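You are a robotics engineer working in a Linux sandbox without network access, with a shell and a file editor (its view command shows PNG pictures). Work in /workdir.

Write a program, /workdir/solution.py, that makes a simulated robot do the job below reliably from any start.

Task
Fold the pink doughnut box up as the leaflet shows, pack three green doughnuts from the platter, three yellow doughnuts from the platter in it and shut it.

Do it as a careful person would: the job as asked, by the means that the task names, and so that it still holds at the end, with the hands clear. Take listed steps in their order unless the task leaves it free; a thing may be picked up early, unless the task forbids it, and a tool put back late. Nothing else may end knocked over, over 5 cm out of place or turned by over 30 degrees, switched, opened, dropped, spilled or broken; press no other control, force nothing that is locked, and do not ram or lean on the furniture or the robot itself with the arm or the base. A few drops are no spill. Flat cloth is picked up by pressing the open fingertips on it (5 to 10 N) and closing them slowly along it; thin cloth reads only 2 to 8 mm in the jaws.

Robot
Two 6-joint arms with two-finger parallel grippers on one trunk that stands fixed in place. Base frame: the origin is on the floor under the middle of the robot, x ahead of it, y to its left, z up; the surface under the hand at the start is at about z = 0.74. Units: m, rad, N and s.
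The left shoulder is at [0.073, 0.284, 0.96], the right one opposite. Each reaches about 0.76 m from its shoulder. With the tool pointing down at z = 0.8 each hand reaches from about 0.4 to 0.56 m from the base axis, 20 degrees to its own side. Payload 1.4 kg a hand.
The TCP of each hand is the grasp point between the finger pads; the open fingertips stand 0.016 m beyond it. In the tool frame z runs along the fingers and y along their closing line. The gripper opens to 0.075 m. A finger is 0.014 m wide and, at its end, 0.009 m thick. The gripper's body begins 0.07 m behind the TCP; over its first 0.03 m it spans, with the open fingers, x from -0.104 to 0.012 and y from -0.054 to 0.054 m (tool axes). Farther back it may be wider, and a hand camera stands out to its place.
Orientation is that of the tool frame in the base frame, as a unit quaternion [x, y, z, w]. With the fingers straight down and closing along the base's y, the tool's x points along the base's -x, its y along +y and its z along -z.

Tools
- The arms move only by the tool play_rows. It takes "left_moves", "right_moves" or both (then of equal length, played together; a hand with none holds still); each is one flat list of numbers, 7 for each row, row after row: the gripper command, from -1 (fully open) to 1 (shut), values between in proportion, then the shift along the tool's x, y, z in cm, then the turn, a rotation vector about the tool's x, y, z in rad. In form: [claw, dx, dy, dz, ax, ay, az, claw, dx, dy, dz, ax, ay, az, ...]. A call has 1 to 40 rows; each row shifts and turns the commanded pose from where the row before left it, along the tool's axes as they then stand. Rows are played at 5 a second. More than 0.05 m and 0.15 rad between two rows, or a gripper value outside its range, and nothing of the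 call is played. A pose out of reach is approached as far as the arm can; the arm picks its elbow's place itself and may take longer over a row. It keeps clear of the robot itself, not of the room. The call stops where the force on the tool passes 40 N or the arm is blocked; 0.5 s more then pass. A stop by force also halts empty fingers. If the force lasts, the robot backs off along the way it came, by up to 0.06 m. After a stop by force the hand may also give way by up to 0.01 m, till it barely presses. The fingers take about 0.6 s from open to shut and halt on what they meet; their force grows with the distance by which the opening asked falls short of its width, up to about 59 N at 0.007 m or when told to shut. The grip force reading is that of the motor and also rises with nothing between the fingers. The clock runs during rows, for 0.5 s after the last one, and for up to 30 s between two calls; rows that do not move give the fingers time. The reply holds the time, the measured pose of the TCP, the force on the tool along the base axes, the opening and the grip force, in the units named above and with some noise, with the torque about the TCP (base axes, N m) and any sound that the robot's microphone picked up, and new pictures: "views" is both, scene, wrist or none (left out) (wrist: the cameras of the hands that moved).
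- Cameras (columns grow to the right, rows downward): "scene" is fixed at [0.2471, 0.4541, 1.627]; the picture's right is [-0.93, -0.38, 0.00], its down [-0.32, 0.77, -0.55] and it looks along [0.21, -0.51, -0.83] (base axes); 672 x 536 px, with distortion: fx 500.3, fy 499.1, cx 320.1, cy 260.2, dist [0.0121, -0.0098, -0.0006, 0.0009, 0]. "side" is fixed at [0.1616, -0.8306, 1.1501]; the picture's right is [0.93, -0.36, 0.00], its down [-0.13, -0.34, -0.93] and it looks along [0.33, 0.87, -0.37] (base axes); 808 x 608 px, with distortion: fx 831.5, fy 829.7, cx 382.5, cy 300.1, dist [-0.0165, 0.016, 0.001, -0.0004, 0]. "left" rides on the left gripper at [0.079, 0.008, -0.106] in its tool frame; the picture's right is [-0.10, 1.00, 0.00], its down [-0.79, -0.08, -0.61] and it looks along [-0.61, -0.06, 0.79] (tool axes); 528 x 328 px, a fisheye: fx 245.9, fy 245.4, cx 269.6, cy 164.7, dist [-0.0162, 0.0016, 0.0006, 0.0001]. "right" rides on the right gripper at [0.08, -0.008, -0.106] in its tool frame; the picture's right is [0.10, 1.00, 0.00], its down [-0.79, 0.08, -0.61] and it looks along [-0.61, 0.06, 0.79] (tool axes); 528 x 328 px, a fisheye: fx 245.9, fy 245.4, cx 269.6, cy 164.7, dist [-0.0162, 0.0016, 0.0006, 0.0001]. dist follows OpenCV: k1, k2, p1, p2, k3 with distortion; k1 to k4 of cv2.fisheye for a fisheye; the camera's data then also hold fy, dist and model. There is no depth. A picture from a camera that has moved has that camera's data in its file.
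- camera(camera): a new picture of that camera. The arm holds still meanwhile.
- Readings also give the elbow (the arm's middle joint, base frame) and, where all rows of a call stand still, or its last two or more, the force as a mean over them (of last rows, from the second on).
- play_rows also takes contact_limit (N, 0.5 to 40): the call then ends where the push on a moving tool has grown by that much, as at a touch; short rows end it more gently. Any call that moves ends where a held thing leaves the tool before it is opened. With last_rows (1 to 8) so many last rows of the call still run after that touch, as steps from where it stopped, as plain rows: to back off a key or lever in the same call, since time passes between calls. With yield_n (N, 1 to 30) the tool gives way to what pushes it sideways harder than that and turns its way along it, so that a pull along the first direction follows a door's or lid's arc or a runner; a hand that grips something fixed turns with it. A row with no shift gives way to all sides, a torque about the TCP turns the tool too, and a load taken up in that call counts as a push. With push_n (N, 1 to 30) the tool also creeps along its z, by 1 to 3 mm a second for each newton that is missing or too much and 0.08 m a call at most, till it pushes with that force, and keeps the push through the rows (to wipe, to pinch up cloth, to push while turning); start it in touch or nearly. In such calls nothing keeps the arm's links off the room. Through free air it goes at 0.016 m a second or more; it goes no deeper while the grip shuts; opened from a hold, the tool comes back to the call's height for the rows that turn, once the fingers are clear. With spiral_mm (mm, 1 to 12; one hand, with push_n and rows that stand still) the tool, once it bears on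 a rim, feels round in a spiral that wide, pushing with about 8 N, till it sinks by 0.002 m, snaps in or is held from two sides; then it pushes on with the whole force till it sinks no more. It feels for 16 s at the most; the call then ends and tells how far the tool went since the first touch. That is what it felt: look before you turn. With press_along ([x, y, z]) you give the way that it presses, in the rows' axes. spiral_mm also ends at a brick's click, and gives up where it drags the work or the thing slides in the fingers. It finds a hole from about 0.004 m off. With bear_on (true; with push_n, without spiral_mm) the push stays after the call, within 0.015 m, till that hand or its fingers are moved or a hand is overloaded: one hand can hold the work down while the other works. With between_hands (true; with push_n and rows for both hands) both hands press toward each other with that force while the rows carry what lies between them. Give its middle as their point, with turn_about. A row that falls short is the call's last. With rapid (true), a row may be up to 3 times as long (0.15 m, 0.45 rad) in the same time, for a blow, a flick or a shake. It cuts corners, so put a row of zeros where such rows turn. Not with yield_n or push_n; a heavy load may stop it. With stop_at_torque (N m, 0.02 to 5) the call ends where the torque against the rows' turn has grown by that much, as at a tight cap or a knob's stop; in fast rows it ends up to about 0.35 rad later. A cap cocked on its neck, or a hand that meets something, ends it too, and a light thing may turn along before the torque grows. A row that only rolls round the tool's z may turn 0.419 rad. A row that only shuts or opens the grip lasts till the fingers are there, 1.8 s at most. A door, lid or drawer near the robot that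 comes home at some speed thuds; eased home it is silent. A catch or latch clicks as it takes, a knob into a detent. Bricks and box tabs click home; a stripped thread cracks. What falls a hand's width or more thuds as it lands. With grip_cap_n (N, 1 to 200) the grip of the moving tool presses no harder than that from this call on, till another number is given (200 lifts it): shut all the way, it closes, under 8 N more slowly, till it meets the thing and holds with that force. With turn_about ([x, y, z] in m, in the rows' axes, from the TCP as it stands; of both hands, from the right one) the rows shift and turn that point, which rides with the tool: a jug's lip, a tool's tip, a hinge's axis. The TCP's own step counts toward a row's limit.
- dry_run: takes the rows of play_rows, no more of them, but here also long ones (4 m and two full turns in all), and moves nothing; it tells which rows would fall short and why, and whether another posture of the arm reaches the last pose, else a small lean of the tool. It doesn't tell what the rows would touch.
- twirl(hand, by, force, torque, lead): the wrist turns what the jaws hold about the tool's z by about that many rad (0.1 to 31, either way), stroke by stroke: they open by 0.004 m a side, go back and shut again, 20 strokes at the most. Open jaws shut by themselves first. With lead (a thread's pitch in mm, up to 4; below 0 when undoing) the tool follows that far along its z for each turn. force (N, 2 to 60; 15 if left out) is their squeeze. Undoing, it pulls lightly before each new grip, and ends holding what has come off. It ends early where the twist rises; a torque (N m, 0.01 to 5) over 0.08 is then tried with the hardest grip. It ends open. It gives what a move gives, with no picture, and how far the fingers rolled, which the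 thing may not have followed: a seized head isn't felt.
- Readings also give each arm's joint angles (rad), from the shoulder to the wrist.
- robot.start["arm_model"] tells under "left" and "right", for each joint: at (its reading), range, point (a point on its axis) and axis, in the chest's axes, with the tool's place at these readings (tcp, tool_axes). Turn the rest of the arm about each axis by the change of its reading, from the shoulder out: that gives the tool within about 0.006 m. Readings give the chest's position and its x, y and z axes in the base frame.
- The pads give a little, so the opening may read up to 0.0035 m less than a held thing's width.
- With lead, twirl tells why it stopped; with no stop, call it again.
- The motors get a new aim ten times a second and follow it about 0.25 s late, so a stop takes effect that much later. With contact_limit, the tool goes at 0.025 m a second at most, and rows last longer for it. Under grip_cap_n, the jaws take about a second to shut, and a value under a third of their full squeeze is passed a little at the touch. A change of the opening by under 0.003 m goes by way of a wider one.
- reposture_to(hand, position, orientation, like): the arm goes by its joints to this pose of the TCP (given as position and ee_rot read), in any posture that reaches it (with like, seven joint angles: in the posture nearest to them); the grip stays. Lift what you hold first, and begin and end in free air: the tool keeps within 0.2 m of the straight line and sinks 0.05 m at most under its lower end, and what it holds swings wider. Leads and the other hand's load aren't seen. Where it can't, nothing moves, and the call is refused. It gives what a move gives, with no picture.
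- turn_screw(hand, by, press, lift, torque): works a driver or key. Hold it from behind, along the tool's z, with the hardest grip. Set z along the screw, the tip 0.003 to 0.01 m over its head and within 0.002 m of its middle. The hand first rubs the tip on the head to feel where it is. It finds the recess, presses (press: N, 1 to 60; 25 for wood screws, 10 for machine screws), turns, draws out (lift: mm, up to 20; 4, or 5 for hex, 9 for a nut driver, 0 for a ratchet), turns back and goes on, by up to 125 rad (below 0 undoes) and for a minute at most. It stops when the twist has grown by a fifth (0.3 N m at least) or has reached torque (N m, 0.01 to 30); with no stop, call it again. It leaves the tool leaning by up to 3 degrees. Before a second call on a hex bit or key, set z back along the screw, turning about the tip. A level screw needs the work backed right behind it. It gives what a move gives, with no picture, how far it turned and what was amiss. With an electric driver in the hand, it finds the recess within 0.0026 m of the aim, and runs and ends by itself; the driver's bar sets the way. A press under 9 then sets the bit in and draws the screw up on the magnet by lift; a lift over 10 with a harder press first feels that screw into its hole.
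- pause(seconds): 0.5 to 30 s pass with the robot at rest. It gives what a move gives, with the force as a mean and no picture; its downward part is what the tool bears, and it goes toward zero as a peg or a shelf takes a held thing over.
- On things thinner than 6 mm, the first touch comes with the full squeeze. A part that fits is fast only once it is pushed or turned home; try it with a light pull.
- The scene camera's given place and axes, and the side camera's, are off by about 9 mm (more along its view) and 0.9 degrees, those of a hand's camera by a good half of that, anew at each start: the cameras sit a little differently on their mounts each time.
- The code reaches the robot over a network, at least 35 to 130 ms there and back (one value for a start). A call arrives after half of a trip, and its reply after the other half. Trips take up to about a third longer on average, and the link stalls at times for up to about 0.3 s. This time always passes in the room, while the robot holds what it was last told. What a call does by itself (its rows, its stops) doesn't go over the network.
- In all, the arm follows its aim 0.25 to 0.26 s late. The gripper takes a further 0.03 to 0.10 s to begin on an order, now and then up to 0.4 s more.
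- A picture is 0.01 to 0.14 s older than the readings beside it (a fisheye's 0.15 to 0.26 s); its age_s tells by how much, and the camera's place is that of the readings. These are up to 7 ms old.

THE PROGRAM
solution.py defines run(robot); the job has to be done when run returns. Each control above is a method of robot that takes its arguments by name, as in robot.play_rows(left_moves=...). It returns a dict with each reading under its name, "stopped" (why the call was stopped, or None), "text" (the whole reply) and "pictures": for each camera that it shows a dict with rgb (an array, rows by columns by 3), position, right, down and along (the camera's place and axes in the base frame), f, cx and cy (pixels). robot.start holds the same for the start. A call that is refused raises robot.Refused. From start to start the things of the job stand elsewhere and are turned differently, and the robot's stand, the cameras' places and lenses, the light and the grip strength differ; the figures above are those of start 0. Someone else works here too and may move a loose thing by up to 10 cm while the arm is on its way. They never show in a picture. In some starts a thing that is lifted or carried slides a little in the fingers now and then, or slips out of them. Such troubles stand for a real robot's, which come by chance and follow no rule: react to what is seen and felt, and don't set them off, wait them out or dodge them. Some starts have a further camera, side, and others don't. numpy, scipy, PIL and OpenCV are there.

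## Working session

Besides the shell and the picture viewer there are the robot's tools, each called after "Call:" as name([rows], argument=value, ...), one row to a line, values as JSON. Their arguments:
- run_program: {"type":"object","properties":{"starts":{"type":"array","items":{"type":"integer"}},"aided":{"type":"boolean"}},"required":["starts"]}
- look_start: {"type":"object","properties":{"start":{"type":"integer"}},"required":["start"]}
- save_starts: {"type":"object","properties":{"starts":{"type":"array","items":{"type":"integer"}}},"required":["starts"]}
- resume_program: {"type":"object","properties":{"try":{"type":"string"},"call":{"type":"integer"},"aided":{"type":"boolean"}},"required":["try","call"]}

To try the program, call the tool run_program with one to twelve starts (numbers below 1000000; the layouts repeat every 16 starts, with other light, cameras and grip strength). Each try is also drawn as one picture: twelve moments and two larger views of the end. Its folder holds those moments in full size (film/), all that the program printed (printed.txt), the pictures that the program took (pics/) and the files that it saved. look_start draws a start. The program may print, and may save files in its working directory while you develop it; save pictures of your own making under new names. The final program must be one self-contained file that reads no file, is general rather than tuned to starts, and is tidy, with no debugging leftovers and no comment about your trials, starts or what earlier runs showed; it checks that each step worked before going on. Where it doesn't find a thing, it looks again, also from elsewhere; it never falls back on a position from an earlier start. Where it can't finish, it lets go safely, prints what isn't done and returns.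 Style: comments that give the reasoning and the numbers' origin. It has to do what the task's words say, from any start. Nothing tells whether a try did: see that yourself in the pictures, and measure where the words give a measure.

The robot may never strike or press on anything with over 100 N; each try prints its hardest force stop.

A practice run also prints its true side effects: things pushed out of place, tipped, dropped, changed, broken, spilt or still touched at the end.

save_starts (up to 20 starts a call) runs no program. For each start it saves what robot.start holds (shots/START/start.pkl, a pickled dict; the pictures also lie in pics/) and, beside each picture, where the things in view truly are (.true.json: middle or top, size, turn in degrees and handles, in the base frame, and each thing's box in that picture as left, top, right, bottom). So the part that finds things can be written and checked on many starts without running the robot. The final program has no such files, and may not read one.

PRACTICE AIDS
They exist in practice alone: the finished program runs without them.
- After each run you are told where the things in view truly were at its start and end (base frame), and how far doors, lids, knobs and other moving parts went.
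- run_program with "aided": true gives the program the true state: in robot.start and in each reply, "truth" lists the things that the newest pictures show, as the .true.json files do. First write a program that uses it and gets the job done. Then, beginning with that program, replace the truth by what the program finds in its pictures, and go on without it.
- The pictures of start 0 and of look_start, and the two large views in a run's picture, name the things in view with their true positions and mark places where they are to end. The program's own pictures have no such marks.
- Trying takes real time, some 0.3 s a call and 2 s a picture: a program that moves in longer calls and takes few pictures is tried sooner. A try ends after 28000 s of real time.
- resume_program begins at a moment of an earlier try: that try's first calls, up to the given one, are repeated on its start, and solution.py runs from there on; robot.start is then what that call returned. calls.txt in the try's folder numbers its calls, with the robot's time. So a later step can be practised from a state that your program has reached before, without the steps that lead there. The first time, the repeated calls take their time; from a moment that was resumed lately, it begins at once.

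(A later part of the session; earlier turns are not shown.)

```bash
cd /workdir; cat dev/dbg.py; sed -n '/^def lift_steps/,$p' src/h_tray.py
```

```text
# ===== development layer =====
import pickle,os,time,traceback
np.set_printoptions(precision=3,suppress=True,linewidth=170)
NAMES={'left side':'near side','right side':'far side','left front ear':'near front ear','right front ear':'far front ear','left back ear':'near back ear','right back ear':'far back ear','left lid wing':'near wing','right lid wing':'far wing'}
FRONT=[.306,.19,.198,.18,.242,.19,.178,.198,.242,.19,.242,.146,.202,.194,.253,.298];BACK=[.692,.564,.584,.555,.624,.56,.564,.556,.612,.568,.64,.512,.572,.556,.616,.66]
OVERRIDE=True;DUMP=True;PEEK=set()
def start_no(): return int(os.getcwd().split('start')[-1])
def ini(n): return ''.join(w[0] for w in n.split()) if n!='lid' else 'lid'
def mm(v): return str((np.array(v)*1e3).round().astype(int).tolist()).replace(' ','')
def say(*a):
    with open('log.txt','a') as f: print(*a,file=f)
def truth(reply):
    out={}
    for t in reply.get('truth',[]):
        n=t['name'].replace('pink doughnut box ','');n=NAMES.get(n,n)
        if 'now' in t: out[n]=t['now']
        if n=='pink doughnut box': out['box']=np.r_[t['centre'][:2],np.radians(t['yaw'])]
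        if n in('green doughnut','yellow doughnut'): out.setdefault('nuts',[]).append((n[0],np.array(t['centre']),t['tilt']))
    return out
def force(a):
    T,points,axes=a.chain(a.q);doubt=np.array([0.5,1.2,1.2,0.08,0.08,0.07]);J=np.cross(axes,apply(T,(0,0,0.015))-points)
    return np.linalg.lstsq(J/doubt[:,None],(a.q-a.command)*STIFFNESS/doubt,rcond=None)[0]
def news(g,t):
    o=''
    for k,v in t.items():
        if k not in('box','nuts') and abs(v-g.last.get(k,0))>1.5: o+=f' {ini(k)}={v:.0f}';g.last[k]=v
    return o
def log(g,tag,a):
    B=inv(g.box.T);T=B@a.pose();D=B@a.pose(a.aim);tip=apply(T,(0,0,0.015));t=truth(g.reply)
    o=f"    {g.robot.n} {tag} {a.hand[0]}{mm(tip)} e{mm(tip-apply(D,(0,0,0.015)))} F{mm(B[:3,:3]@force(a)/1e3)} w{a.width*1e3:.1f}"
    if 'box' in t and hasattr(g,'bias'): o+=f" box{mm(t['box']+g.bias-g.box.place)}"
    if tag=='latch' and 'wall top' in t: o+=f" ask{a.asked*1e3:.1f} sq{g.reply[a.hand+'_grasp_force']:.0f} {t.get('front wall',0):.1f}/{t['wall top']:.1f}/{t.get('inner wall',0):.1f}";news(g,t)
    say(o+news(g,t))
class Spy:
    def __init__(s,robot,n=0): s.r=robot;s.n=n;s.start=robot.start;s.Refused=robot.Refused;s.clock=0
    def __getattr__(s,k):
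        f=getattr(s.r,k)
        def call(**kw):
            try: r=f(**kw)
            except s.Refused as e: say('  REFUSED',s.n,k,str(e)[:150]);raise
            s.n+=1;s.clock=r.get('clock',s.clock)
            for l in r['text'].split('\n'):
                if l and not l.startswith(('stops so','clock','left_','right_','chest','head','left joints allow','right joints allow','camera','picture','taken')): say('  TXT',s.n,l[:170 if 'reach' in l else 65].replace('the force on the tool passed its limit at','').replace('(the readings are from after','').replace('the commanded pose is now',''))
            return r
        return call
G=globals();STACK=[]
_follow=follow
def follow(view,box,loose,ranges,drift):
    g=G['RIG'];b,sh,d=_follow(view,box,loose,ranges,drift);t=truth(g.reply);o='';bad=False
    if DUMP: pickle.dump(dict(pic=dict(g.reply['pictures'][view.arm.hand],rgb=cv2.imencode('.png',view.rgb)[1]),T=view.T,place=box.place,z=box.z,angle=box.angle,loose=loose,ranges=ranges,drift=drift,truth=t,bias=getattr(g,'bias',0),hand=view.arm.hand,width=view.width,mount=view.arm.mount),open(f'look{g.robot.n:03d}.pkl','wb'))
    if 'box' in t and hasattr(g,'bias'):
        e=b.place-t['box']-g.bias
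        if np.linalg.norm(e[:2])>0.006 or abs(e[2])>0.025: o+=' off'+mm(e)
        if OVERRIDE and (np.linalg.norm(e[:2])>0.013 or abs(e[2])>0.06): b.place=t['box']+g.bias;bad=True
    for n in b.angle:
        if n in t and n not in g.locked and (abs(b.angle[n]-t[n])>(2.5 if n in ranges else 6)):
            o+=f' {ini(n)}{b.angle[n]:.0f}/{t[n]:.0f}'
            if OVERRIDE and abs(b.angle[n]-t[n])>(6 if n in ranges else 25) and not (STACK[-1:]==['roll'] and ranges): b.angle[n]=t[n];bad=True
    if o or sh<0.6 or any(d[n]>3 for n in ranges): say(f'    look {g.robot.n} {sh:.2f}'+o+''.join(f' d{ini(n)}={d[n]:.0f}' for n in ranges if d[n]>2)+(' OVERRIDE' if bad else ''))
    g.seen=getattr(g,'seen','')+news(g,t)
    return b,sh,d
def traced(name):
    f=G[name]
    def call(g,*a,**k):
        STACK.append(name);n=g.robot.n;g.seen='';o=''
        try: return f(g,*a,**k)
        except Exception as e: o=' '+type(e).__name__;raise
        finally:
            STACK.pop();who=[x for x in a if isinstance(x,str)];seen=g.seen;g.seen=''
            if g.robot.n>n: say(f"  {n} {name} {' '.join(f'{ini(x)}>{g.box.angle[x]:.0f}' for x in who)}{o} at{mm(g.box.place)}{seen}")
    G[name]=call
for _n in('pinch','fold','slide','carry','twist','tilt','roll','seat','latch','lift_back','raise_back','shut','pack_one'): traced(_n)
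_move=Rig.move
def move(g,arm,steps,pace=0.012,**k):
    peek=bool(STACK) and STACK[-1] in PEEK and 'truth' in g.robot.start
    ok=_move(g,arm,steps,pace,**k)
    if peek and k.get('rest',0)>0: g.reply=dict(g.reply,**g.robot.camera(camera=arm.hand))
    if peek and k.get('rest',0)>0 or not ok: log(g,STACK[-1] if STACK else '',arm)
    return ok
Rig.move=move
_squeeze=Rig.squeeze
def squeeze(g,arm,steps,pace=0.012,**k):
    peek=bool(STACK) and STACK[-1] in PEEK and 'truth' in g.robot.start
    ok=_squeeze(g,arm,steps,pace,**k)
    if peek and k.get('rest',0)>0: g.reply=dict(g.reply,**g.robot.camera(camera=arm.hand))
    if peek and k.get('rest',0)>0 or not ok: log(g,STACK[-1] if STACK else '',arm)
    return ok
Rig.squeeze=squeeze
_holds=Arm.holds_card
def holds_card(a):
    if not _holds(a):
        g=G['RIG'];sq=g.reply[a.hand+'_grasp_force']
        if 'truth' in g.robot.start: g.reply=dict(g.reply,**g.robot.camera(camera=a.hand))
        log(g,f'no card sq{sq:.0f}',a)
    return _holds(a)
Arm.holds_card=holds_card
_see=Rig.see_doughnuts
def see(g,view,*a):
    _see(g,view,*a);t=truth(g.reply).get('nuts',[]);B=inv(g.box.T)
    if DUMP: pickle.dump(dict(pic=dict(g.reply['pictures'][view.arm.hand],rgb=cv2.imencode('.png',view.rgb)[1]),T=view.T,z=g.box.z,truth=t),open(f'nuts{g.robot.n:03d}.pkl','wb'))
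    tb=truth(g.reply).get('box')
    say(f'    nuts {g.robot.n} {len(g.doughnuts)} in',*[d.colour[0]+mm(apply(B,d.place)[:2]) for d in packed(g)],'true',*[] if tb is None else [c+mm(p)+(f't{k}' if k>3 else '') for c,p,k in[(c,apply(inv(on_table(*tb,0.74)),p),k) for c,p,k in t] if abs(p[1])<0.08])
Rig.see_doughnuts=see
_room=Room.__init__
def room(s,views,box):
    g=G['RIG'];t=truth(g.robot.start);n=start_no()%16
    if DUMP: pickle.dump(dict(views=[dict(rgb=cv2.imencode('.png',v.rgb)[1],T=v.T,focal=v.focal,centre=v.centre,dist=v.dist,width=v.width,mount=v.arm.mount) for v in views],place=box.place,z=box.z),open('room.pkl','wb'))
    t=truth(g.reply) or t
    try: _room(s,views,box)
    except Failed: s.front=s.back=0;s.rim=None
    say(f'  room {s.front:.3f}/{FRONT[n]} {s.back:.3f}/{BACK[n]} misfits',g.misfits.round(1),f'z{box.z:.4f}')
Room.__init__=room
_sight=Rig.sight
def sight(g,view):
    ok=_sight(g,view);t=truth(g.reply)
    if 'box' in t: g.bias=g.box.place-t['box']
    return ok
Rig.sight=sight
def save(g,k):
    plain=lambda o:dict(o.__dict__)
    pickle.dump(dict(n=g.robot.n,left=plain(g.left),right=plain(g.right),box=plain(g.box),room=plain(g.room),nuts=[plain(d) for d in g.doughnuts],rest={k:v for k,v in g.__dict__.items() if k not in('left','right','box','room','doughnuts','robot','reply','sightings','all')}),open(f'state{k}.pkl','wb'))
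def make(cls,d): o=cls.__new__(cls);o.__dict__.update(d);return o
def restore(robot,run,k):
    d=pickle.load(open(f'/workdir/runs/{run}/state{k}.pkl','rb'));g=make(Rig,d['rest']);g.robot=Spy(robot,d['n']);g.reply=dict(robot.start,pictures={})
    g.left,g.right,g.box,g.room,g.doughnuts=make(Arm,d['left']),make(Arm,d['right']),make(Box,d['box']),make(Room,d['room']),[make(Doughnut,x) for x in d['nuts']]
    if robot.start.get('left_joint angles'): g.left.read(robot.start);g.right.read(robot.start)
    return g
def drive(robot,first=0,last=99,run=None):
    if run is None: g=Rig(Spy(robot));g.last={}
    else:
        g=restore(robot,run,first-1);t={}
        for a in(g.left,g.right): a.adrift=True;g.resync(a)
        for cam in('scene','right','left'): t.update(truth(g.robot.camera(camera=cam)))
        if 'box' in t: g.box.place=t['box']+g.bias
        g.box.angle.update({n:t[n] for n in g.box.angle if n in t and n not in g.locked});say('state',mm(g.box.place),{ini(n):round(t[n]) for n in g.box.angle if abs(t.get(n,0))>2})
    G['RIG']=g
    for k,(name,step) in list(enumerate(STEPS))[first:last+1]:
        try: step(g)
        except Exception as e:
            say('FAILED',k,name,repr(e),'' if isinstance(e,Failed) else traceback.format_exc()[-600:]);print('FAILED',k,repr(e));return g
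        save(g,k);say(f'DONE {k} {step.__name__} call {g.robot.n} t{g.robot.clock:.0f} cpu{time.process_time():.0f}')
    g.park(g.right);g.park(g.left);print('ALL DONE');return g
def lift_steps(box, top):
    """Take the lid by its standing flap and swing it up, keeping it taut: the crease farthest from the hand yields."""
    def step(angle, ask, force=0.0, pull=0.0, lift=0.0):
        c = Crease(box.copy(angles={"back wall": angle}), "lid flap", 0.03)
        T = turn_about(c.origin, c.axis, np.radians(-3 * angle / top)) @ placed(c.point(0, 0.018 + lift), c.hand(0))
        return Step(T, ask, force * c.up + pull * c.out, c.origin)

    start, rest = box.angle["back wall"], kept(top)
    return ([step(start, 0.04, lift=0.06), step(start, 0.04), step(start, 0)],
            [step(a, 0, 2.1 * min(1, (a - start) / YIELD), 5) for a in np.linspace(start, top, 10)],
            [step(rest + 8, 0, 1, 3), step(rest, 0), step(rest, 0.04), step(rest, 0.04, lift=0.06)])


def lift_back(rig):
    arm = rig.left
    rig.approach(arm, lift_steps(rig.box, 52)[0][0])
    take, swing, away = lift_steps(rig.box, 52)
    if rig.move(arm, take, rest=3) and arm.holds_card():
        rig.withdraw(arm, away, rig.move(arm, swing, rest=20))
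        rig.box.angle["back wall"] = 17
    else:
        rig.let_go(arm)
    rig.look(arm, {"back wall": (0, 35)}, drift=0.003)


def shove(box, wall, lid, depth, moment=0.0, off=0.0, lift=0.0):
    """The shut fingers' flank, set upright, pushes level against the lid's end from behind; the tips are `depth` below it."""
    end = Crease(box.copy(angles={"back wall": wall, "lid": lid}), "lid flap").point(0.0015, -0.0015)
    y = box.T[:3, 1]
    T = placed(end + (lift - depth) * UP + off * y, Crease(box, "back wall").hand(-22), (0, -0.009, 0.015))
    return Step(T, 0, -moment / (end[2] - box.z) * y, end)


def raise_back(rig):
    """Push the back wall upright and hold it there; it then keeps about half of that."""
    arm, box, start = rig.left, rig.box, rig.box.angle["back wall"]
    rig.goto(arm, shove(box, start, 0, 0.026, off=0.02, lift=0.09))
    steps = [shove(box, start, 0, 0.026, off=0.02)]
    steps += [shove(box, a, 0, np.interp(a, (16, 60), (0.026, 0.018)), np.interp(a, (start, start + 30), (0, 0.42)))
              for a in np.linspace(start, 90, 12)]
    done = rig.move(arm, steps + [shove(box, 90, 10, 0.018, 0.4)], rest=25)
    away = [shove(box, a, 0, 0.018, np.interp(a, (55, 90), (0, 0.15))) for a in (85, 70, 55, 45)]
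    rig.withdraw(arm, away + [shove(box, 45, 0, 0.018, lift=0.09)], done)
    rig.box.angle["back wall"] = 45
    rig.look(arm, {"back wall": (0, 65)}, drift=0.004)


def on_lid(box, lid, moment, drag=0.0, lift=0.0):
    """The shut fingers' tips push on the lid well short of its end, where they can't buckle it, with the back wall upright."""
    c = Crease(box.copy(angles={"back wall": 90, "lid": lid}), "lid flap")
    short = np.interp(lid, (0, 35), (0.022, 0.036))
    p = c.point(-short, -0.0015)
    T = placed(p + lift * UP, Crease(box, "back wall").hand(-22), (0, np.interp(lid, (63, 73), (-0.008, 0.008)), 0.0155))
    return Step(T, 0, moment / (0.152 - short) * (c.up - drag * c.out), p)


def shut(rig):
    """The left hand brings back wall and lid over while the right one holds the box, then tucks the flap in behind the wall."""
    left, right = rig.left, rig.right
    free = brace(rig, 0)
    box, wall = rig.box, rig.box.angle["back wall"]
    if wall < 75:
        lid = 0 if box.angle["lid"] < 12 else min(box.angle["lid"], 25)
        begin = [shove(box, wall - 5, lid, 0.03, off=0.02, lift=lift) for lift in (0.1, 0)]
        begin += [shove(box, a, lid, 0.022, np.interp(a, (wall, 90), (0, 0.2))) for a in np.linspace(wall, 90, 5)]
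    else:
        lid = min(box.angle["lid"], 60) - 8
        begin = [on_lid(box, lid, 0, lift=lift) for lift in (0.1, 0)]

    def over(first, last):
        return [on_lid(box, a, np.interp(a, (0, 14), (0.15, 0.42)), 0.5 * (a < 42)) for a in range(first, last + 1, 4) if a > lid]

    def play(arm, steps, rest):
        # A wing or the flap that has landed on a wall keeps the hand back by more than its usual centimetre.
        return not steps or rig.move(arm, steps, rest=rest) and np.linalg.norm(arm.pose()[:3, 3] - steps[-1].T[:3, 3]) < 0.022

    strokes = ((left, begin[1:], 1), (left, over(4, 20), 1), (left, over(24, 40), 1), (left, over(44, 56), 1),
               (right, [behind_front(box, 0, y, z, 45) for y, z in ((-0.1, 0.045), (-0.105, 0.08))], 0),
               (left, over(60, 68), 10),
               (right, [behind_front(box, 0, -0.075, 0.078, 45, 1), behind_front(box, 0, -0.064, 0.076, 45, 3)], 3),
               (left, [on_lid(box, a, 0.42) for a in (72, 76, 80)], 3),
               (right, [behind_front(box, 0, y, z, 45) for y, z in ((-0.09, 0.08), (-0.16, 0.12))], 0),
               (left, [on_lid(box, 85, 0.42), on_lid(box, 90, 0.5), on_lid(box, 90, 1.1, -0.2)], 50))
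    if rig.goto(left, begin[0]) and all(play(*stroke) for stroke in strokes):
        rig.move(left, [on_lid(box, 90, 0.5), on_lid(box, 90, 0), on_lid(box, 90, 0, lift=0.01)])
        rig.withdraw(left, [on_lid(box, 90, 0, lift=0.14)])
    else:
        rig.move(right, free[1:])
        back = [Step(step.T) for step in (begin + over(4, 88))[::-1]]
        rig.withdraw(left, back, finished=False)
    rig.box.angle.update({"back wall": 90, "lid": 90})
```

```bash
cd /workdir; for s in 143 142 138 135 152 157 148 153 156; do echo "== $s"; sed -n '/DONE 8/,$p' runs/086_start$s/log.txt | cut -c1-170 | tail -9; grep -E "fold (nw|fw|lf)>" runs/086_start$s/log.txt | cut -c1-100; done
```

```text
== 143
    253 shut l[-2,14,134] e[-2,-1,-5] F[0,2,6] w0.1 box[2,1,0] lid=41
    255 shut l[-2,-8,111] e[-2,-1,-4] F[0,2,5] w0.1 box[1,1,0] lid=57
    258 shut l[-2,-23,91] e[-2,2,-6] F[0,2,5] w0.1 box[1,-4,0] lid=69 nw=87
    260 shut r[4,-72,69] e[4,-2,-1] F[0,-5,3] w0.0 box[1,-4,0] lf=112
    262 shut l[-3,-28,77] e[-3,12,1] F[0,5,10] w0.1 box[1,-4,0] lid=76
    266 shut l[-3,-33,50] e[-3,9,-6] F[0,4,10] w0.1 box[0,-5,0] lid=92 lf=88 bw=90
  244 shut  at[378,150,-45]
    look 271 0.84 lf74/88
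DONE 9 shut_lid call 271 t1058 cpu218
  124 fold nw>87 at[464,170,-4] nw=86
  141 fold fw>86 at[385,252,-11] fw=86
  161 fold lf>75 at[386,251,-26] lf=75
== 142
    285 shut l[-2,12,133] e[-2,-3,-6] F[0,1,5] w0.3 box[4,-5,-22] lid=41
    287 shut l[-2,-8,110] e[-2,-2,-5] F[1,2,4] w0.3 box[4,-5,-22] lid=58 nw=88
    290 shut l[-3,-25,89] e[-3,1,-7] F[0,1,3] w0.3 box[4,-10,-22] lid=69
    292 shut r[2,-70,71] e[2,0,1] F[0,-4,2] w0.0 box[4,-10,-22] lf=115 lid=72
    294 shut l[-3,-29,78] e[-3,11,1] F[0,5,10] w0.3 box[4,-10,-22] lid=76
    298 shut l[-3,-35,51] e[-3,7,-5] F[0,4,11] w0.3 box[4,-12,-22] lid=92 lf=88 bw=90
  276 shut  at[379,137,-9]
    look 303 0.83 lf81/88
DONE 9 shut_lid call 303 t1125 cpu214
  157 fold nw>86 at[421,167,-38] nw=85
  174 fold fw>86 at[381,253,-18] fw=86
  187 fold lf>75 at[381,246,-24] lf=75
== 138
    279 shut l[-2,11,134] e[-2,-4,-5] F[0,1,4] w0.2 box[4,-2,21] lid=41
    281 shut l[-2,-10,110] e[-2,-3,-5] F[0,1,2] w0.2 box[4,-3,21] lid=57 nw=87
    284 shut l[-3,-24,90] e[-3,2,-7] F[0,2,3] w0.2 box[3,-6,21] lid=69
    286 shut r[0,-69,71] e[0,1,1] F[0,-3,1] w0.1 box[3,-5,21] lf=114
    288 shut l[-3,-29,77] e[-3,11,1] F[0,5,8] w0.2 box[3,-5,21] lid=76
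    292 shut l[-3,-34,51] e[-3,8,-6] F[0,4,10] w0.2 box[3,-7,21] lid=92 lf=88 bw=90
  270 shut  at[370,147,14]
    look 297 0.84 lf73/88
DONE 9 shut_lid call 297 t1120 cpu246
  156 fold nw>85 at[395,182,10] nw=85
  173 fold fw>86 at[377,254,8] fw=86
  186 fold lf>76 at[376,257,-1] lf=75
== 135
    288 shut l[-2,13,135] e[-2,-3,-4] F[0,1,5] w0.0 box[-3,-3,4] lid=40
    290 shut l[-1,-9,111] e[-1,-2,-5] F[0,1,3] w0.0 box[-3,-3,4] lid=57
    293 shut l[-2,-23,89] e[-2,2,-7] F[1,2,3] w0.0 box[-3,-5,4] lid=70 nw=87
    295 shut r[-1,-70,69] e[-1,0,-1] F[0,-4,2] w0.0 box[-3,-5,4] lf=112 lid=71
    297 shut l[-3,-28,77] e[-3,12,0] F[0,5,9] w0.0 box[-3,-5,4] lid=77
    301 shut l[-3,-34,51] e[-3,9,-6] F[0,4,10] w0.0 box[-4,-7,4] lid=92 lf=88 bw=90
  279 shut  at[368,149,-30]
    look 306 0.84 off[6,-3,14] lf75/88
DONE 9 shut_lid call 306 t1142 cpu232
  149 fold nw>86 at[385,168,14] nw=85
  173 fold fw>86 at[368,247,2] fw=87
  193 fold lf>76 at[368,253,-7] lf=76
== 152
    317 shut l[-2,10,134] e[-2,-5,-4] F[0,1,4] w0.1 box[1,-6,0] lid=40
    319 shut l[-2,-13,110] e[-2,-6,-5] F[0,1,2] w0.1 box[1,-6,0] lid=56
    322 shut l[-2,-25,89] e[-2,1,-7] F[0,2,4] w0.1 box[1,-7,0] lid=69
    324 shut r[1,-72,70] e[1,-2,0] F[0,-5,2] w0.0 box[1,-7,0] lf=110
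    326 shut l[-2,-30,76] e[-2,10,-1] F[0,4,9] w0.1 box[1,-7,0] lf=107 lid=77
    330 shut l[-2,-34,51] e[-2,8,-6] F[0,4,11] w0.1 box[1,-9,0] lid=92 lf=88 bw=90
  308 shut  at[375,195,-15]
    look 335 0.85 lf76/88
DONE 9 shut_lid call 335 t1251 cpu245
  150 fold nw>88 at[400,201,8] nw=88
  174 fold fw>13 at[378,249,67]
  188 fold fw>89 at[373,251,99] fw=89
  208 fold lf>76 at[374,251,88] lf=76
== 157
    254 shut l[-1,13,137] e[-1,-2,-2] F[0,2,6] w0.0 box[1,-1,-8] lid=40
    256 shut l[-2,-10,114] e[-2,-4,-1] F[0,2,5] w0.0 box[2,-3,-8] lid=56
    259 shut l[-2,-23,93] e[-2,3,-4] F[0,2,5] w0.0 box[2,-3,-8] lid=68
    261 shut r[2,-68,71] e[2,2,1] F[0,-4,1] w0.0 box[2,-3,-8] lf=110
    263 shut l[-1,-29,80] e[-1,11,3] F[0,5,10] w0.0 box[2,-4,-8] lid=76
    267 shut l[-2,-34,51] e[-2,8,-5] F[0,4,10] w0.0 box[2,-6,-8] lid=92 lf=88 bw=90
  245 shut  at[373,146,31]
    look 272 0.85 lf80/88
DONE 9 shut_lid call 272 t1051 cpu219
  131 fold nw>89 at[391,169,36] nw=88
  148 fold fw>89 at[382,248,-3] fw=89
  161 fold lf>75 at[385,239,1] lf=75
== 148
    280 shut l[-1,13,135] e[-1,-2,-4] F[0,2,5] w0.0 box[6,-1,-10] lid=40
    282 shut l[-1,-10,110] e[-1,-3,-5] F[0,1,3] w0.0 box[6,-2,-10] lid=57
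    285 shut l[-2,-23,89] e[-2,3,-8] F[0,2,4] w0.0 box[6,-3,-10] lid=70
    287 shut r[0,-69,70] e[0,1,0] F[0,-5,2] w0.0 box[6,-3,-10] lf=111
    289 shut l[-2,-28,77] e[-2,12,0] F[0,5,9] w0.0 box[6,-4,7] lf=110 lid=77
    293 shut l[-2,-34,51] e[-2,8,-6] F[0,4,11] w0.0 box[5,-6,-10] lid=92 lf=88 bw=90
  271 shut  at[370,146,27]
    look 298 0.84 lf80/88
DONE 9 shut_lid call 298 t1142 cpu263
  142 fold nw>88 at[405,172,30] nw=88
  159 fold fw>88 at[379,252,5] fw=89
  172 fold lf>77 at[380,245,3] lf=76
== 153
    252 shut l[-2,13,133] e[-2,-2,-6] F[0,1,4] w0.0 box[3,-2,2] lid=41
    254 shut l[-3,-8,110] e[-3,-2,-5] F[0,2,3] w0.0 box[4,-5,2] lid=57
    257 shut l[-3,-22,89] e[-3,4,-8] F[0,2,3] w0.0 box[4,-6,2] lid=70
    259 shut r[4,-69,69] e[4,1,-1] F[0,-5,2] w0.0 box[4,-5,2] lf=109 lid=72
    261 shut l[-2,-27,75] e[-2,13,-1] F[0,5,9] w0.0 box[5,-6,2] lid=77
    265 shut l[-1,-33,51] e[-1,9,-6] F[0,4,11] w0.0 box[5,-8,2] lid=92 lf=88 bw=90
  243 shut  at[381,144,42]
    look 270 0.83 lf79/88
DONE 9 shut_lid call 270 t1044 cpu223
  121 fold nw>88 at[396,171,24] nw=88
  145 fold fw>89 at[390,247,-17] fw=89
  158 fold lf>76 at[394,248,-10] lf=75
== 156
    262 shut l[2,8,134] e[2,-7,-5] F[0,0,3] w0.1 box[0,-4,23] lid=41
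    264 shut l[2,-12,111] e[2,-6,-4] F[0,1,3] w0.1 box[0,-5,23] lid=58
    267 shut l[1,-27,90] e[1,-2,-7] F[0,1,2] w0.1 box[-1,-8,23] lid=70
    269 shut r[2,-71,69] e[2,-1,-1] F[0,-5,3] w0.0 box[-1,-8,23] lf=116 lid=72
    271 shut l[1,-32,78] e[1,8,2] F[0,4,8] w0.1 box[-1,-8,23] lf=114 lid=76
    275 shut l[0,-38,51] e[0,4,-5] F[0,3,10] w0.1 box[-2,-11,23] lid=92 lf=88 bw=90
  253 shut  at[379,154,-66]
    look 280 0.87 lf74/88
DONE 9 shut_lid call 280 t1072 cpu232
  123 fold nw>88 at[398,164,1] nw=88
  154 fold fw>88 at[386,249,-20] fw=89
  167 fold lf>75 at[383,244,-24] lf=75
```

```bash
cd /workdir; cat src/e_room.py
```

```text
# ----------------------------------------------------------------------------- the table

class Room:
    """The free part of the table: from its edge at x = front to the leaflet at x = back, left of the platter."""

    def __init__(self, views, box):
        cell = 0.004
        xs, ys = np.arange(0.1, 0.85, cell), np.arange(0.08, 0.62, cell)
        ground = np.stack([*np.meshgrid(xs, ys, indexing="ij"), np.full((len(xs), len(ys)), box.z)], -1)
        seen, dark, marked = np.zeros((3, len(xs), len(ys)))
        for view in views:
            clear = np.zeros(view.light.shape, np.uint8)
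            cv2.circle(clear, tuple(view.centre.astype(int).tolist()), int(view.focal[0]), 1, -1)
            hand = view.project(hand_points(view.width + 0.01)[4:], view.arm.mount)
            hand = np.r_[hand, hand + (0, len(clear)), hand - (0, 12)]
            cv2.fillConvexPoly(clear, cv2.convexHull(hand.astype(np.int32)), 0)
            uv = view.project(ground)
            valid = view.sample(cv2.erode(clear, np.ones((9, 9), np.uint8)).astype(float), uv) > 0.99
            # Print and rims are sharp; shadows and the table's grain are not.
            contrast = np.abs(view.light / (cv2.GaussianBlur(view.light, (0, 0), 3) + 1) - 1)
            seen += valid
            dark += valid & (view.sample(view.light, uv) < 1.35 * view.dark)
            marked += valid * view.sample(cv2.blur(np.float32(contrast > 0.08), (5, 5)), uv)
        bare = box.clearance(ground) > 0.012
        off = (dark > 0.6 * seen) & (xs[:, None] < box.place[0])
        off = cv2.erode(off.astype(np.uint8), np.ones((3, 3), np.uint8)) > 0
        taken = (cv2.blur(marked * bare / np.maximum(seen, 1), (3, 9)) > 0.06) & (xs[:, None] > box.place[0] + 0.1)
        fronts = [xs[column].max() + 1.5 * cell for column in off.T if column.any()]
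        backs = [xs[column].min() for column in taken.T if column.any()]
        if len(fronts) < 20:
            raise Failed("the table's edge was not found")
        self.front = float(np.percentile(fronts, 80))
        self.back = float(np.percentile(backs + [xs[-1]] * (len(ys) - len(backs)), 8))
        self.rim = None

    def add_platter(self, doughnuts):
        """The platter, 0.25 by 0.17 m, lies evenly round its two rows of three."""
        places = np.array([d.place for d in doughnuts])
        centre = places.mean(0)
        along = np.linalg.svd(places - centre)[2][0]
        outline = [(x, s * 0.082) for x in np.arange(-0.12, 0.121, 0.005) for s in (-1, 1)]
        outline += [(s * 0.122, y) for y in np.arange(-0.08, 0.081, 0.005) for s in (-1, 1)]
        self.rim = centre - 0.005 * UP + np.array(outline) @ np.array([along, np.cross(UP, along)])

    @property
    def platter_y(self):
        return self.rim[:, 1].max()
```

```bash
cd /workdir; cat src/g_flap.py
```

```text
# ----------------------------------------------------------------------------- folding a flap that lies on the table
# A crease springs back fully from up to 14.5 degrees. Bent farther and held for some seconds, it keeps 0.645 of the
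# rest, so a panel that is to stand by itself must be bent to about 150 degrees. Bending takes 0.28 N m on the short
# creases and 0.42 N m on the long ones, far more than the blank's weight holds down: each stroke presses on the table too.

YIELD = 14.5


def kept(top):
    return 0.645 * (top - YIELD)


class Crease:
    """A hinge as seen along its axis, at one spot: `out` points along the unfolded panel, `up` to where it folds."""

    def __init__(self, box, name, along=0.0, side=1):
        panel = PANELS[name]
        frame = box.frames()[panel.parent]
        self.angle, self.length, self.side = box.angle[name], panel.length, side
        self.origin = apply(frame, panel.hinge + along * panel.axis)
        self.out, self.up, self.axis = (frame[:3, :3] @ v for v in (panel.out, UP, panel.axis))

    def point(self, out, up):
        return self.origin + out * self.out + up * self.up

    def turned(self, angle, along, off=0.0):
        """The point of the panel, folded by `angle`, that lies `along` from the hinge and `off` over its middle."""
        return self.point(along * cos(angle) - off * sin(angle), along * sin(angle) + off * cos(angle))

    def hand(self, roll):
        """Jaws across the hinge; a positive roll raises the outer finger. `side` tells which finger that is."""
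        y = self.side * self.out
        return rot(np.radians(roll) * self.axis) @ np.array([np.cross(y, -self.up), y, -self.up]).T

    def by_inner(self, p, roll, width):
        return placed(p, self.hand(roll), (0, -self.side * width / 2, 0.015))

    def by_outer(self, p, roll, width, depth=0.0):
        return placed(p, self.hand(roll), (0, self.side * width / 2, 0.015 - depth))


def pitched(T, point, degrees):
    """The pose leaned about the jaws' closing line."""
    return turn_about(point, T[:3, 1], np.radians(degrees)) @ T


def pick(arm, options, plan):
    option, margin = arm.choose(options, plan)
    if margin < -0.005:
        raise Failed("a stroke is out of reach")
    return option


def pinch_steps(c, pitch, press, error=np.zeros(3)):
    """The inner finger presses the card down behind the hinge, the outer one squeezes the cut edge,
    and the hand rolls about the inner tip, so that friction lifts the edge to 44 degrees."""
    start = max(0, c.angle)
    rise, run = c.length * sin(start), c.length * cos(start)
    inset = min(0.021, 0.069 - run) - error @ c.out

    def step(inset, roll, width, force, ask, at, push=0.0, lift=0.0):
        p = c.point(-inset, CARD / 2 + lift + max(0, 0.007 * sin(roll))) + error - (error @ c.out) * c.out
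        # Leaning a little puts the pads' corners on the card, which hold best.
        T = pose(0.007 * sin(pitch) * UP) @ pitched(c.by_inner(p, roll, width), p, pitch)
        return Step(T, ask, -force * c.up - push * c.out, p + at * c.out)

    wide, width = min(OPEN, inset + run + 0.008), inset + run - 0.002
    down = [step(inset, -2.5, wide, force, wide, wide / 2, lift=lift) for force, lift in ((0, 0.06), (0, 0.008), (3, 0), (8, 0))]
    grab = [step(inset, -2.5, wide, force, wide, wide / 2) for force in (press / 2 + 4, press - 2, press)]
    grab.append(step(width - run, -2.5, width, press, 0, 0.4 * width))
    lift = []
    for angle in np.arange(start + 4, 45, 4):
        width -= 0.0005
        height, span = c.length * sin(angle) - CARD, np.hypot(width, rise)
        inset = np.sqrt(span ** 2 - height ** 2) - c.length * cos(angle)
        roll = np.degrees(np.arcsin(height / span) - np.arctan2(rise, width))
        late = np.interp(angle, (24, 44), (0, 1))
        force, moment = press * (1 - 0.15 * late), 0.4 * min(1, (angle - start) / 15) * (1 - 0.4 * late)
        lift.append(step(inset, roll, width, force, 0, -0.004 - moment / force, 3 * cos(roll) ** 4 * (1 - late)))
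    wide = min(OPEN, width + 0.02)
    away = [step(inset, roll, wide, 4, wide, 0), step(inset, 0.7 * roll, wide, 0, wide, 0, lift=0.02),
            step(inset + 0.02, 0, wide, 0, wide, 0, lift=0.075),
            step(0.14, 0, wide, 0, wide, 0, lift=0.075)]  # only a slanting view shows how high the edge stays
    return down, grab, lift, away


def pinch(rig, name, k):
    """Lift a flat flap's edge enough to get a finger under it. Friction barely does it, so each try differs a little."""
    arm = rig.left
    along, pitch, press = ((0, 9, 18), (0, 12, 18), (0.015, 9, 19), (-0.015, 12, 17), (0, 6, 19))[k % 5]

    def plan(side, **more):
        return pinch_steps(Crease(rig.box, name, along, side), pitch, press, **more)

    side = pick(arm, (1, -1) if k % 4 < 2 else (-1, 1), lambda side: [plan(side)[0][-1], plan(side)[2][-1]])
    rig.approach(arm, plan(side)[0][0])
    down = plan(side)[0]
    done = rig.move(arm, down[:2], pace=0.02) and rig.move(arm, down[2:], pace=0.005)
    # Friction holds the tips where they landed, so go on from there.
    _, grab, lift, away = plan(side, error=(arm.tips() - apply(down[-1].T, (0, 0, 0.015))) * done)
    done = done and rig.move(arm, grab, pace=0.02, rest=2, grip_cap_n=11) and rig.move(arm, lift[:1], pace=0.02)
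    done = done and rig.move(arm, lift[1:], pace=0.02, rest=8, grip_cap_n=18)
    if done:
        rig.withdraw(arm, away, grip_cap_n=200)
    else:
        rig.let_go(arm)
    rig.look(arm, {name: (0, 30)})


def fold_steps(c, top, via, drag, to, inside):
    """The jaws close on a flap whose edge is up, which raises it to 90 degrees, and the hand rolls on with it to `top`.
    The box rides along: by the motion `via` first, then by `drag` towards the robot, and in the end it is left at `to`.
    The table bears the hand's push `inside` the hinge."""
    roll = -3 if c.angle < 30 else 0
    depth = min(0.018, c.length * sin(c.angle) - (0 if c.angle < 22 else 0.004))  # of the edge up the outer finger
    force = 0.28 / inside

    def step(angle, roll, width, ask, force=0.0, moment=0.28, off=(0, 0)):
        p = c.turned(angle, c.length, -CARD / 2) + off[0] * c.out + off[1] * c.up
        return Step(c.by_outer(p, roll, width, depth), ask, -force * c.up, c.point(-moment / max(force, 1), 0))

    def clamped(angle, force, moment):
        shift = pose((-drag * np.interp(angle, (96, top - 8), (0, 1)), 0, 0))
        return step(angle, angle - 90, CARD, 0, force, moment).moved(shift @ via)

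    width = min(0.062, (CARD + depth * cos(c.angle - roll)) / sin(c.angle - roll))
    wide = min(OPEN, width + 0.016)
    close = [step(c.angle, roll, wide, wide, off=(0.008, 0.06)), step(c.angle, roll, wide, wide, off=(0.008, 0.004)),
             step(c.angle, roll, wide, wide, force * (c.angle < 22), 0, (0.008, 0))]
    for w in np.linspace(width, CARD, max(1, int((width - CARD) / 0.0033)) + 1):
        angle = roll + np.degrees(np.arctan2(depth, w) + np.arcsin(min(1, CARD / np.hypot(w, depth))))
        # Ask for just so much less as gives the squeeze that bends the crease (8400 N a metre).
        close.append(step(angle, roll, w, max(0, w - min(0.007, 0.55 / np.hypot(w, depth) / 8400)), force))
    close[-1].width = 0
    # Past 138 degrees a side's ears meet the blank, which takes more.
    bend = [clamped(a, force, 0.28 + 0.005 * max(0, a - 138)) for a in np.linspace(90, top, 2 + int((top - 90) / 5))]
    rest = kept(top) + 2
    away = [clamped(a, force / 2, 0.1) for a in np.linspace(top, max(rest, 88), 2 + int((top - 88) / 6))[1:]]
    away += [s.moved(to) for s in (step(max(rest, 88), max(rest, 88) - 90, CARD, 0), step(rest, 0, 0.03, 0.03, off=(0.013, 0.002)),
                                   step(rest, 0, 0.03, 0.03, off=(0.013, 0.07)))]
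    return close, bend, away


def fold(rig, name, top, via=None, to=None, along=0.0):
    arm = rig.left

    def plan(side, drag):
        box = rig.box
        c, there = Crease(box, name, along, side), box.motion(box.place if via is None else via)
        overhang = rig.room.front + 0.02 - (apply(there, c.origin)[0] - drag)
        return fold_steps(c, top, there, drag, box.motion(box.place if to is None else to), max(0.08, overhang))

    # Rolled towards the robot, the wrist only reaches close to it: there the box has to come along.
    for drag in np.arange(0, 0.2, 0.01):
        side, margin = arm.choose((1, -1), lambda side: plan(side, drag)[0][2:3] + plan(side, drag)[1][::-3][::-1])
        if margin > 0.05:
            break
    else:
        raise Failed(f"the {name} is out of reach")
    rig.approach(arm, plan(side, drag)[0][0])
    close, bend, away = plan(side, drag)
    if rig.move(arm, close[1:3]) and rig.squeeze(arm, close[3:], pace=0.02, rest=1) and arm.holds_card():
        rig.withdraw(arm, away, rig.move(arm, bend, pace=0.02, rest=40))
        # Pressed on the blank, a side's ears are bent back a little.
        ears = {ear: -15 for ear in HINGES if PANELS[ear].parent == name and abs(rig.box.angle[ear]) < 5}
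        rig.box = rig.box.copy(to, {name: kept(top), **ears})
    else:
        rig.let_go(arm)
    rig.look(arm, {name: (0, 100)})


def slide(rig, shift):
    """Drag the flat blank under the open fingertips, which grip it better (0.6) than the table does (0.35)."""
    def plan(yaw):
        R, p = hand_down(rig.box.yaw + yaw), apply(rig.box.T, (0, 0.05, CARD))  # the blank's centre of weight
        press, pull = -6 * UP, 2.3 * unit(shift)
        end = 1.3 * shift + 0.008 * unit(shift)  # the tips creep over the card as well
        way = ((0.07 * UP, 0 * UP), (0.008 * UP, 0 * UP), (0, press), (0, press + pull), (end, press + pull), (end, press),
               (end + 0.004 * UP, 0 * UP), (end + 0.07 * UP, 0 * UP))
        return [Step(placed(p + d, R), 0.06, force, p + d) for d, force in way]

    yaw = pick(rig.left, (0, 90, -90), plan)
    rig.approach(rig.left, plan(yaw)[0])
    steps = plan(yaw)
    rig.withdraw(rig.left, steps[-2:], rig.move(rig.left, steps[1:-2]))
    rig.box.place[:2] += shift[:2]
    rig.look(rig.left)


def carry(rig, place, tolerance=0.015, by=None):
    """Pull the box to that place by a side that stands; this also sets that side upright."""
    arm, goal = rig.left, on_table(*place, rig.box.z)

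    def plan(option):
        name, side = option
        c, there = Crease(rig.box, name, 0, side), rig.box.motion(place)
        leans = 0.04 * cos(c.angle)

        def step(ask, out=0.0, up=0.0):
            return Step(placed(c.point(out, c.length - 0.022 + up), c.hand(0)), ask)

        return ([step(0.04, leans, 0.06), step(0.04, leans), step(0, leans), step(0, leans / 2), step(0)],
                [step(0, up=0.002), step(0, up=0.002).moved(there), step(0).moved(there)],
                [s.moved(there) for s in (step(0.04, leans / 2), step(0.04, leans), step(0.04, leans, 0.06))])

    def attempt(_):
        # Upright and nearer than 0.27 m, the hand would come too close to the robot's body.
        options = [(name, side) for name in ([by] if by else ["far side", "near side"]) for side in (1, -1)
                   if rig.box.angle[name] > 60 and min(part[0].T[0, 3] for part in plan((name, side))) > 0.27]
        if not options:
            return slide(rig, goal[:3, 3] - rig.box.T[:3, 3])
        option = pick(arm, options, lambda option: [part[-1] for part in plan(option)])
        rig.approach(arm, plan(option)[0][0])
        take, pull, away = plan(option)
        if rig.move(arm, take[1:], rest=1) and arm.holds_card() and rig.move(arm, pull):
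            rig.withdraw(arm, away)
            rig.shift_box(rig.box.copy(place))
            righted.append(option[0])
        else:
            rig.let_go(arm)
        rig.look(arm)

    righted = [None]
    until(lambda: gap(rig.box.T, goal) < tolerance * (1 + 0.5 * (len(righted) - 1)) and by in righted, attempt, 5,
          "the box could not be moved to where it is worked on")
```

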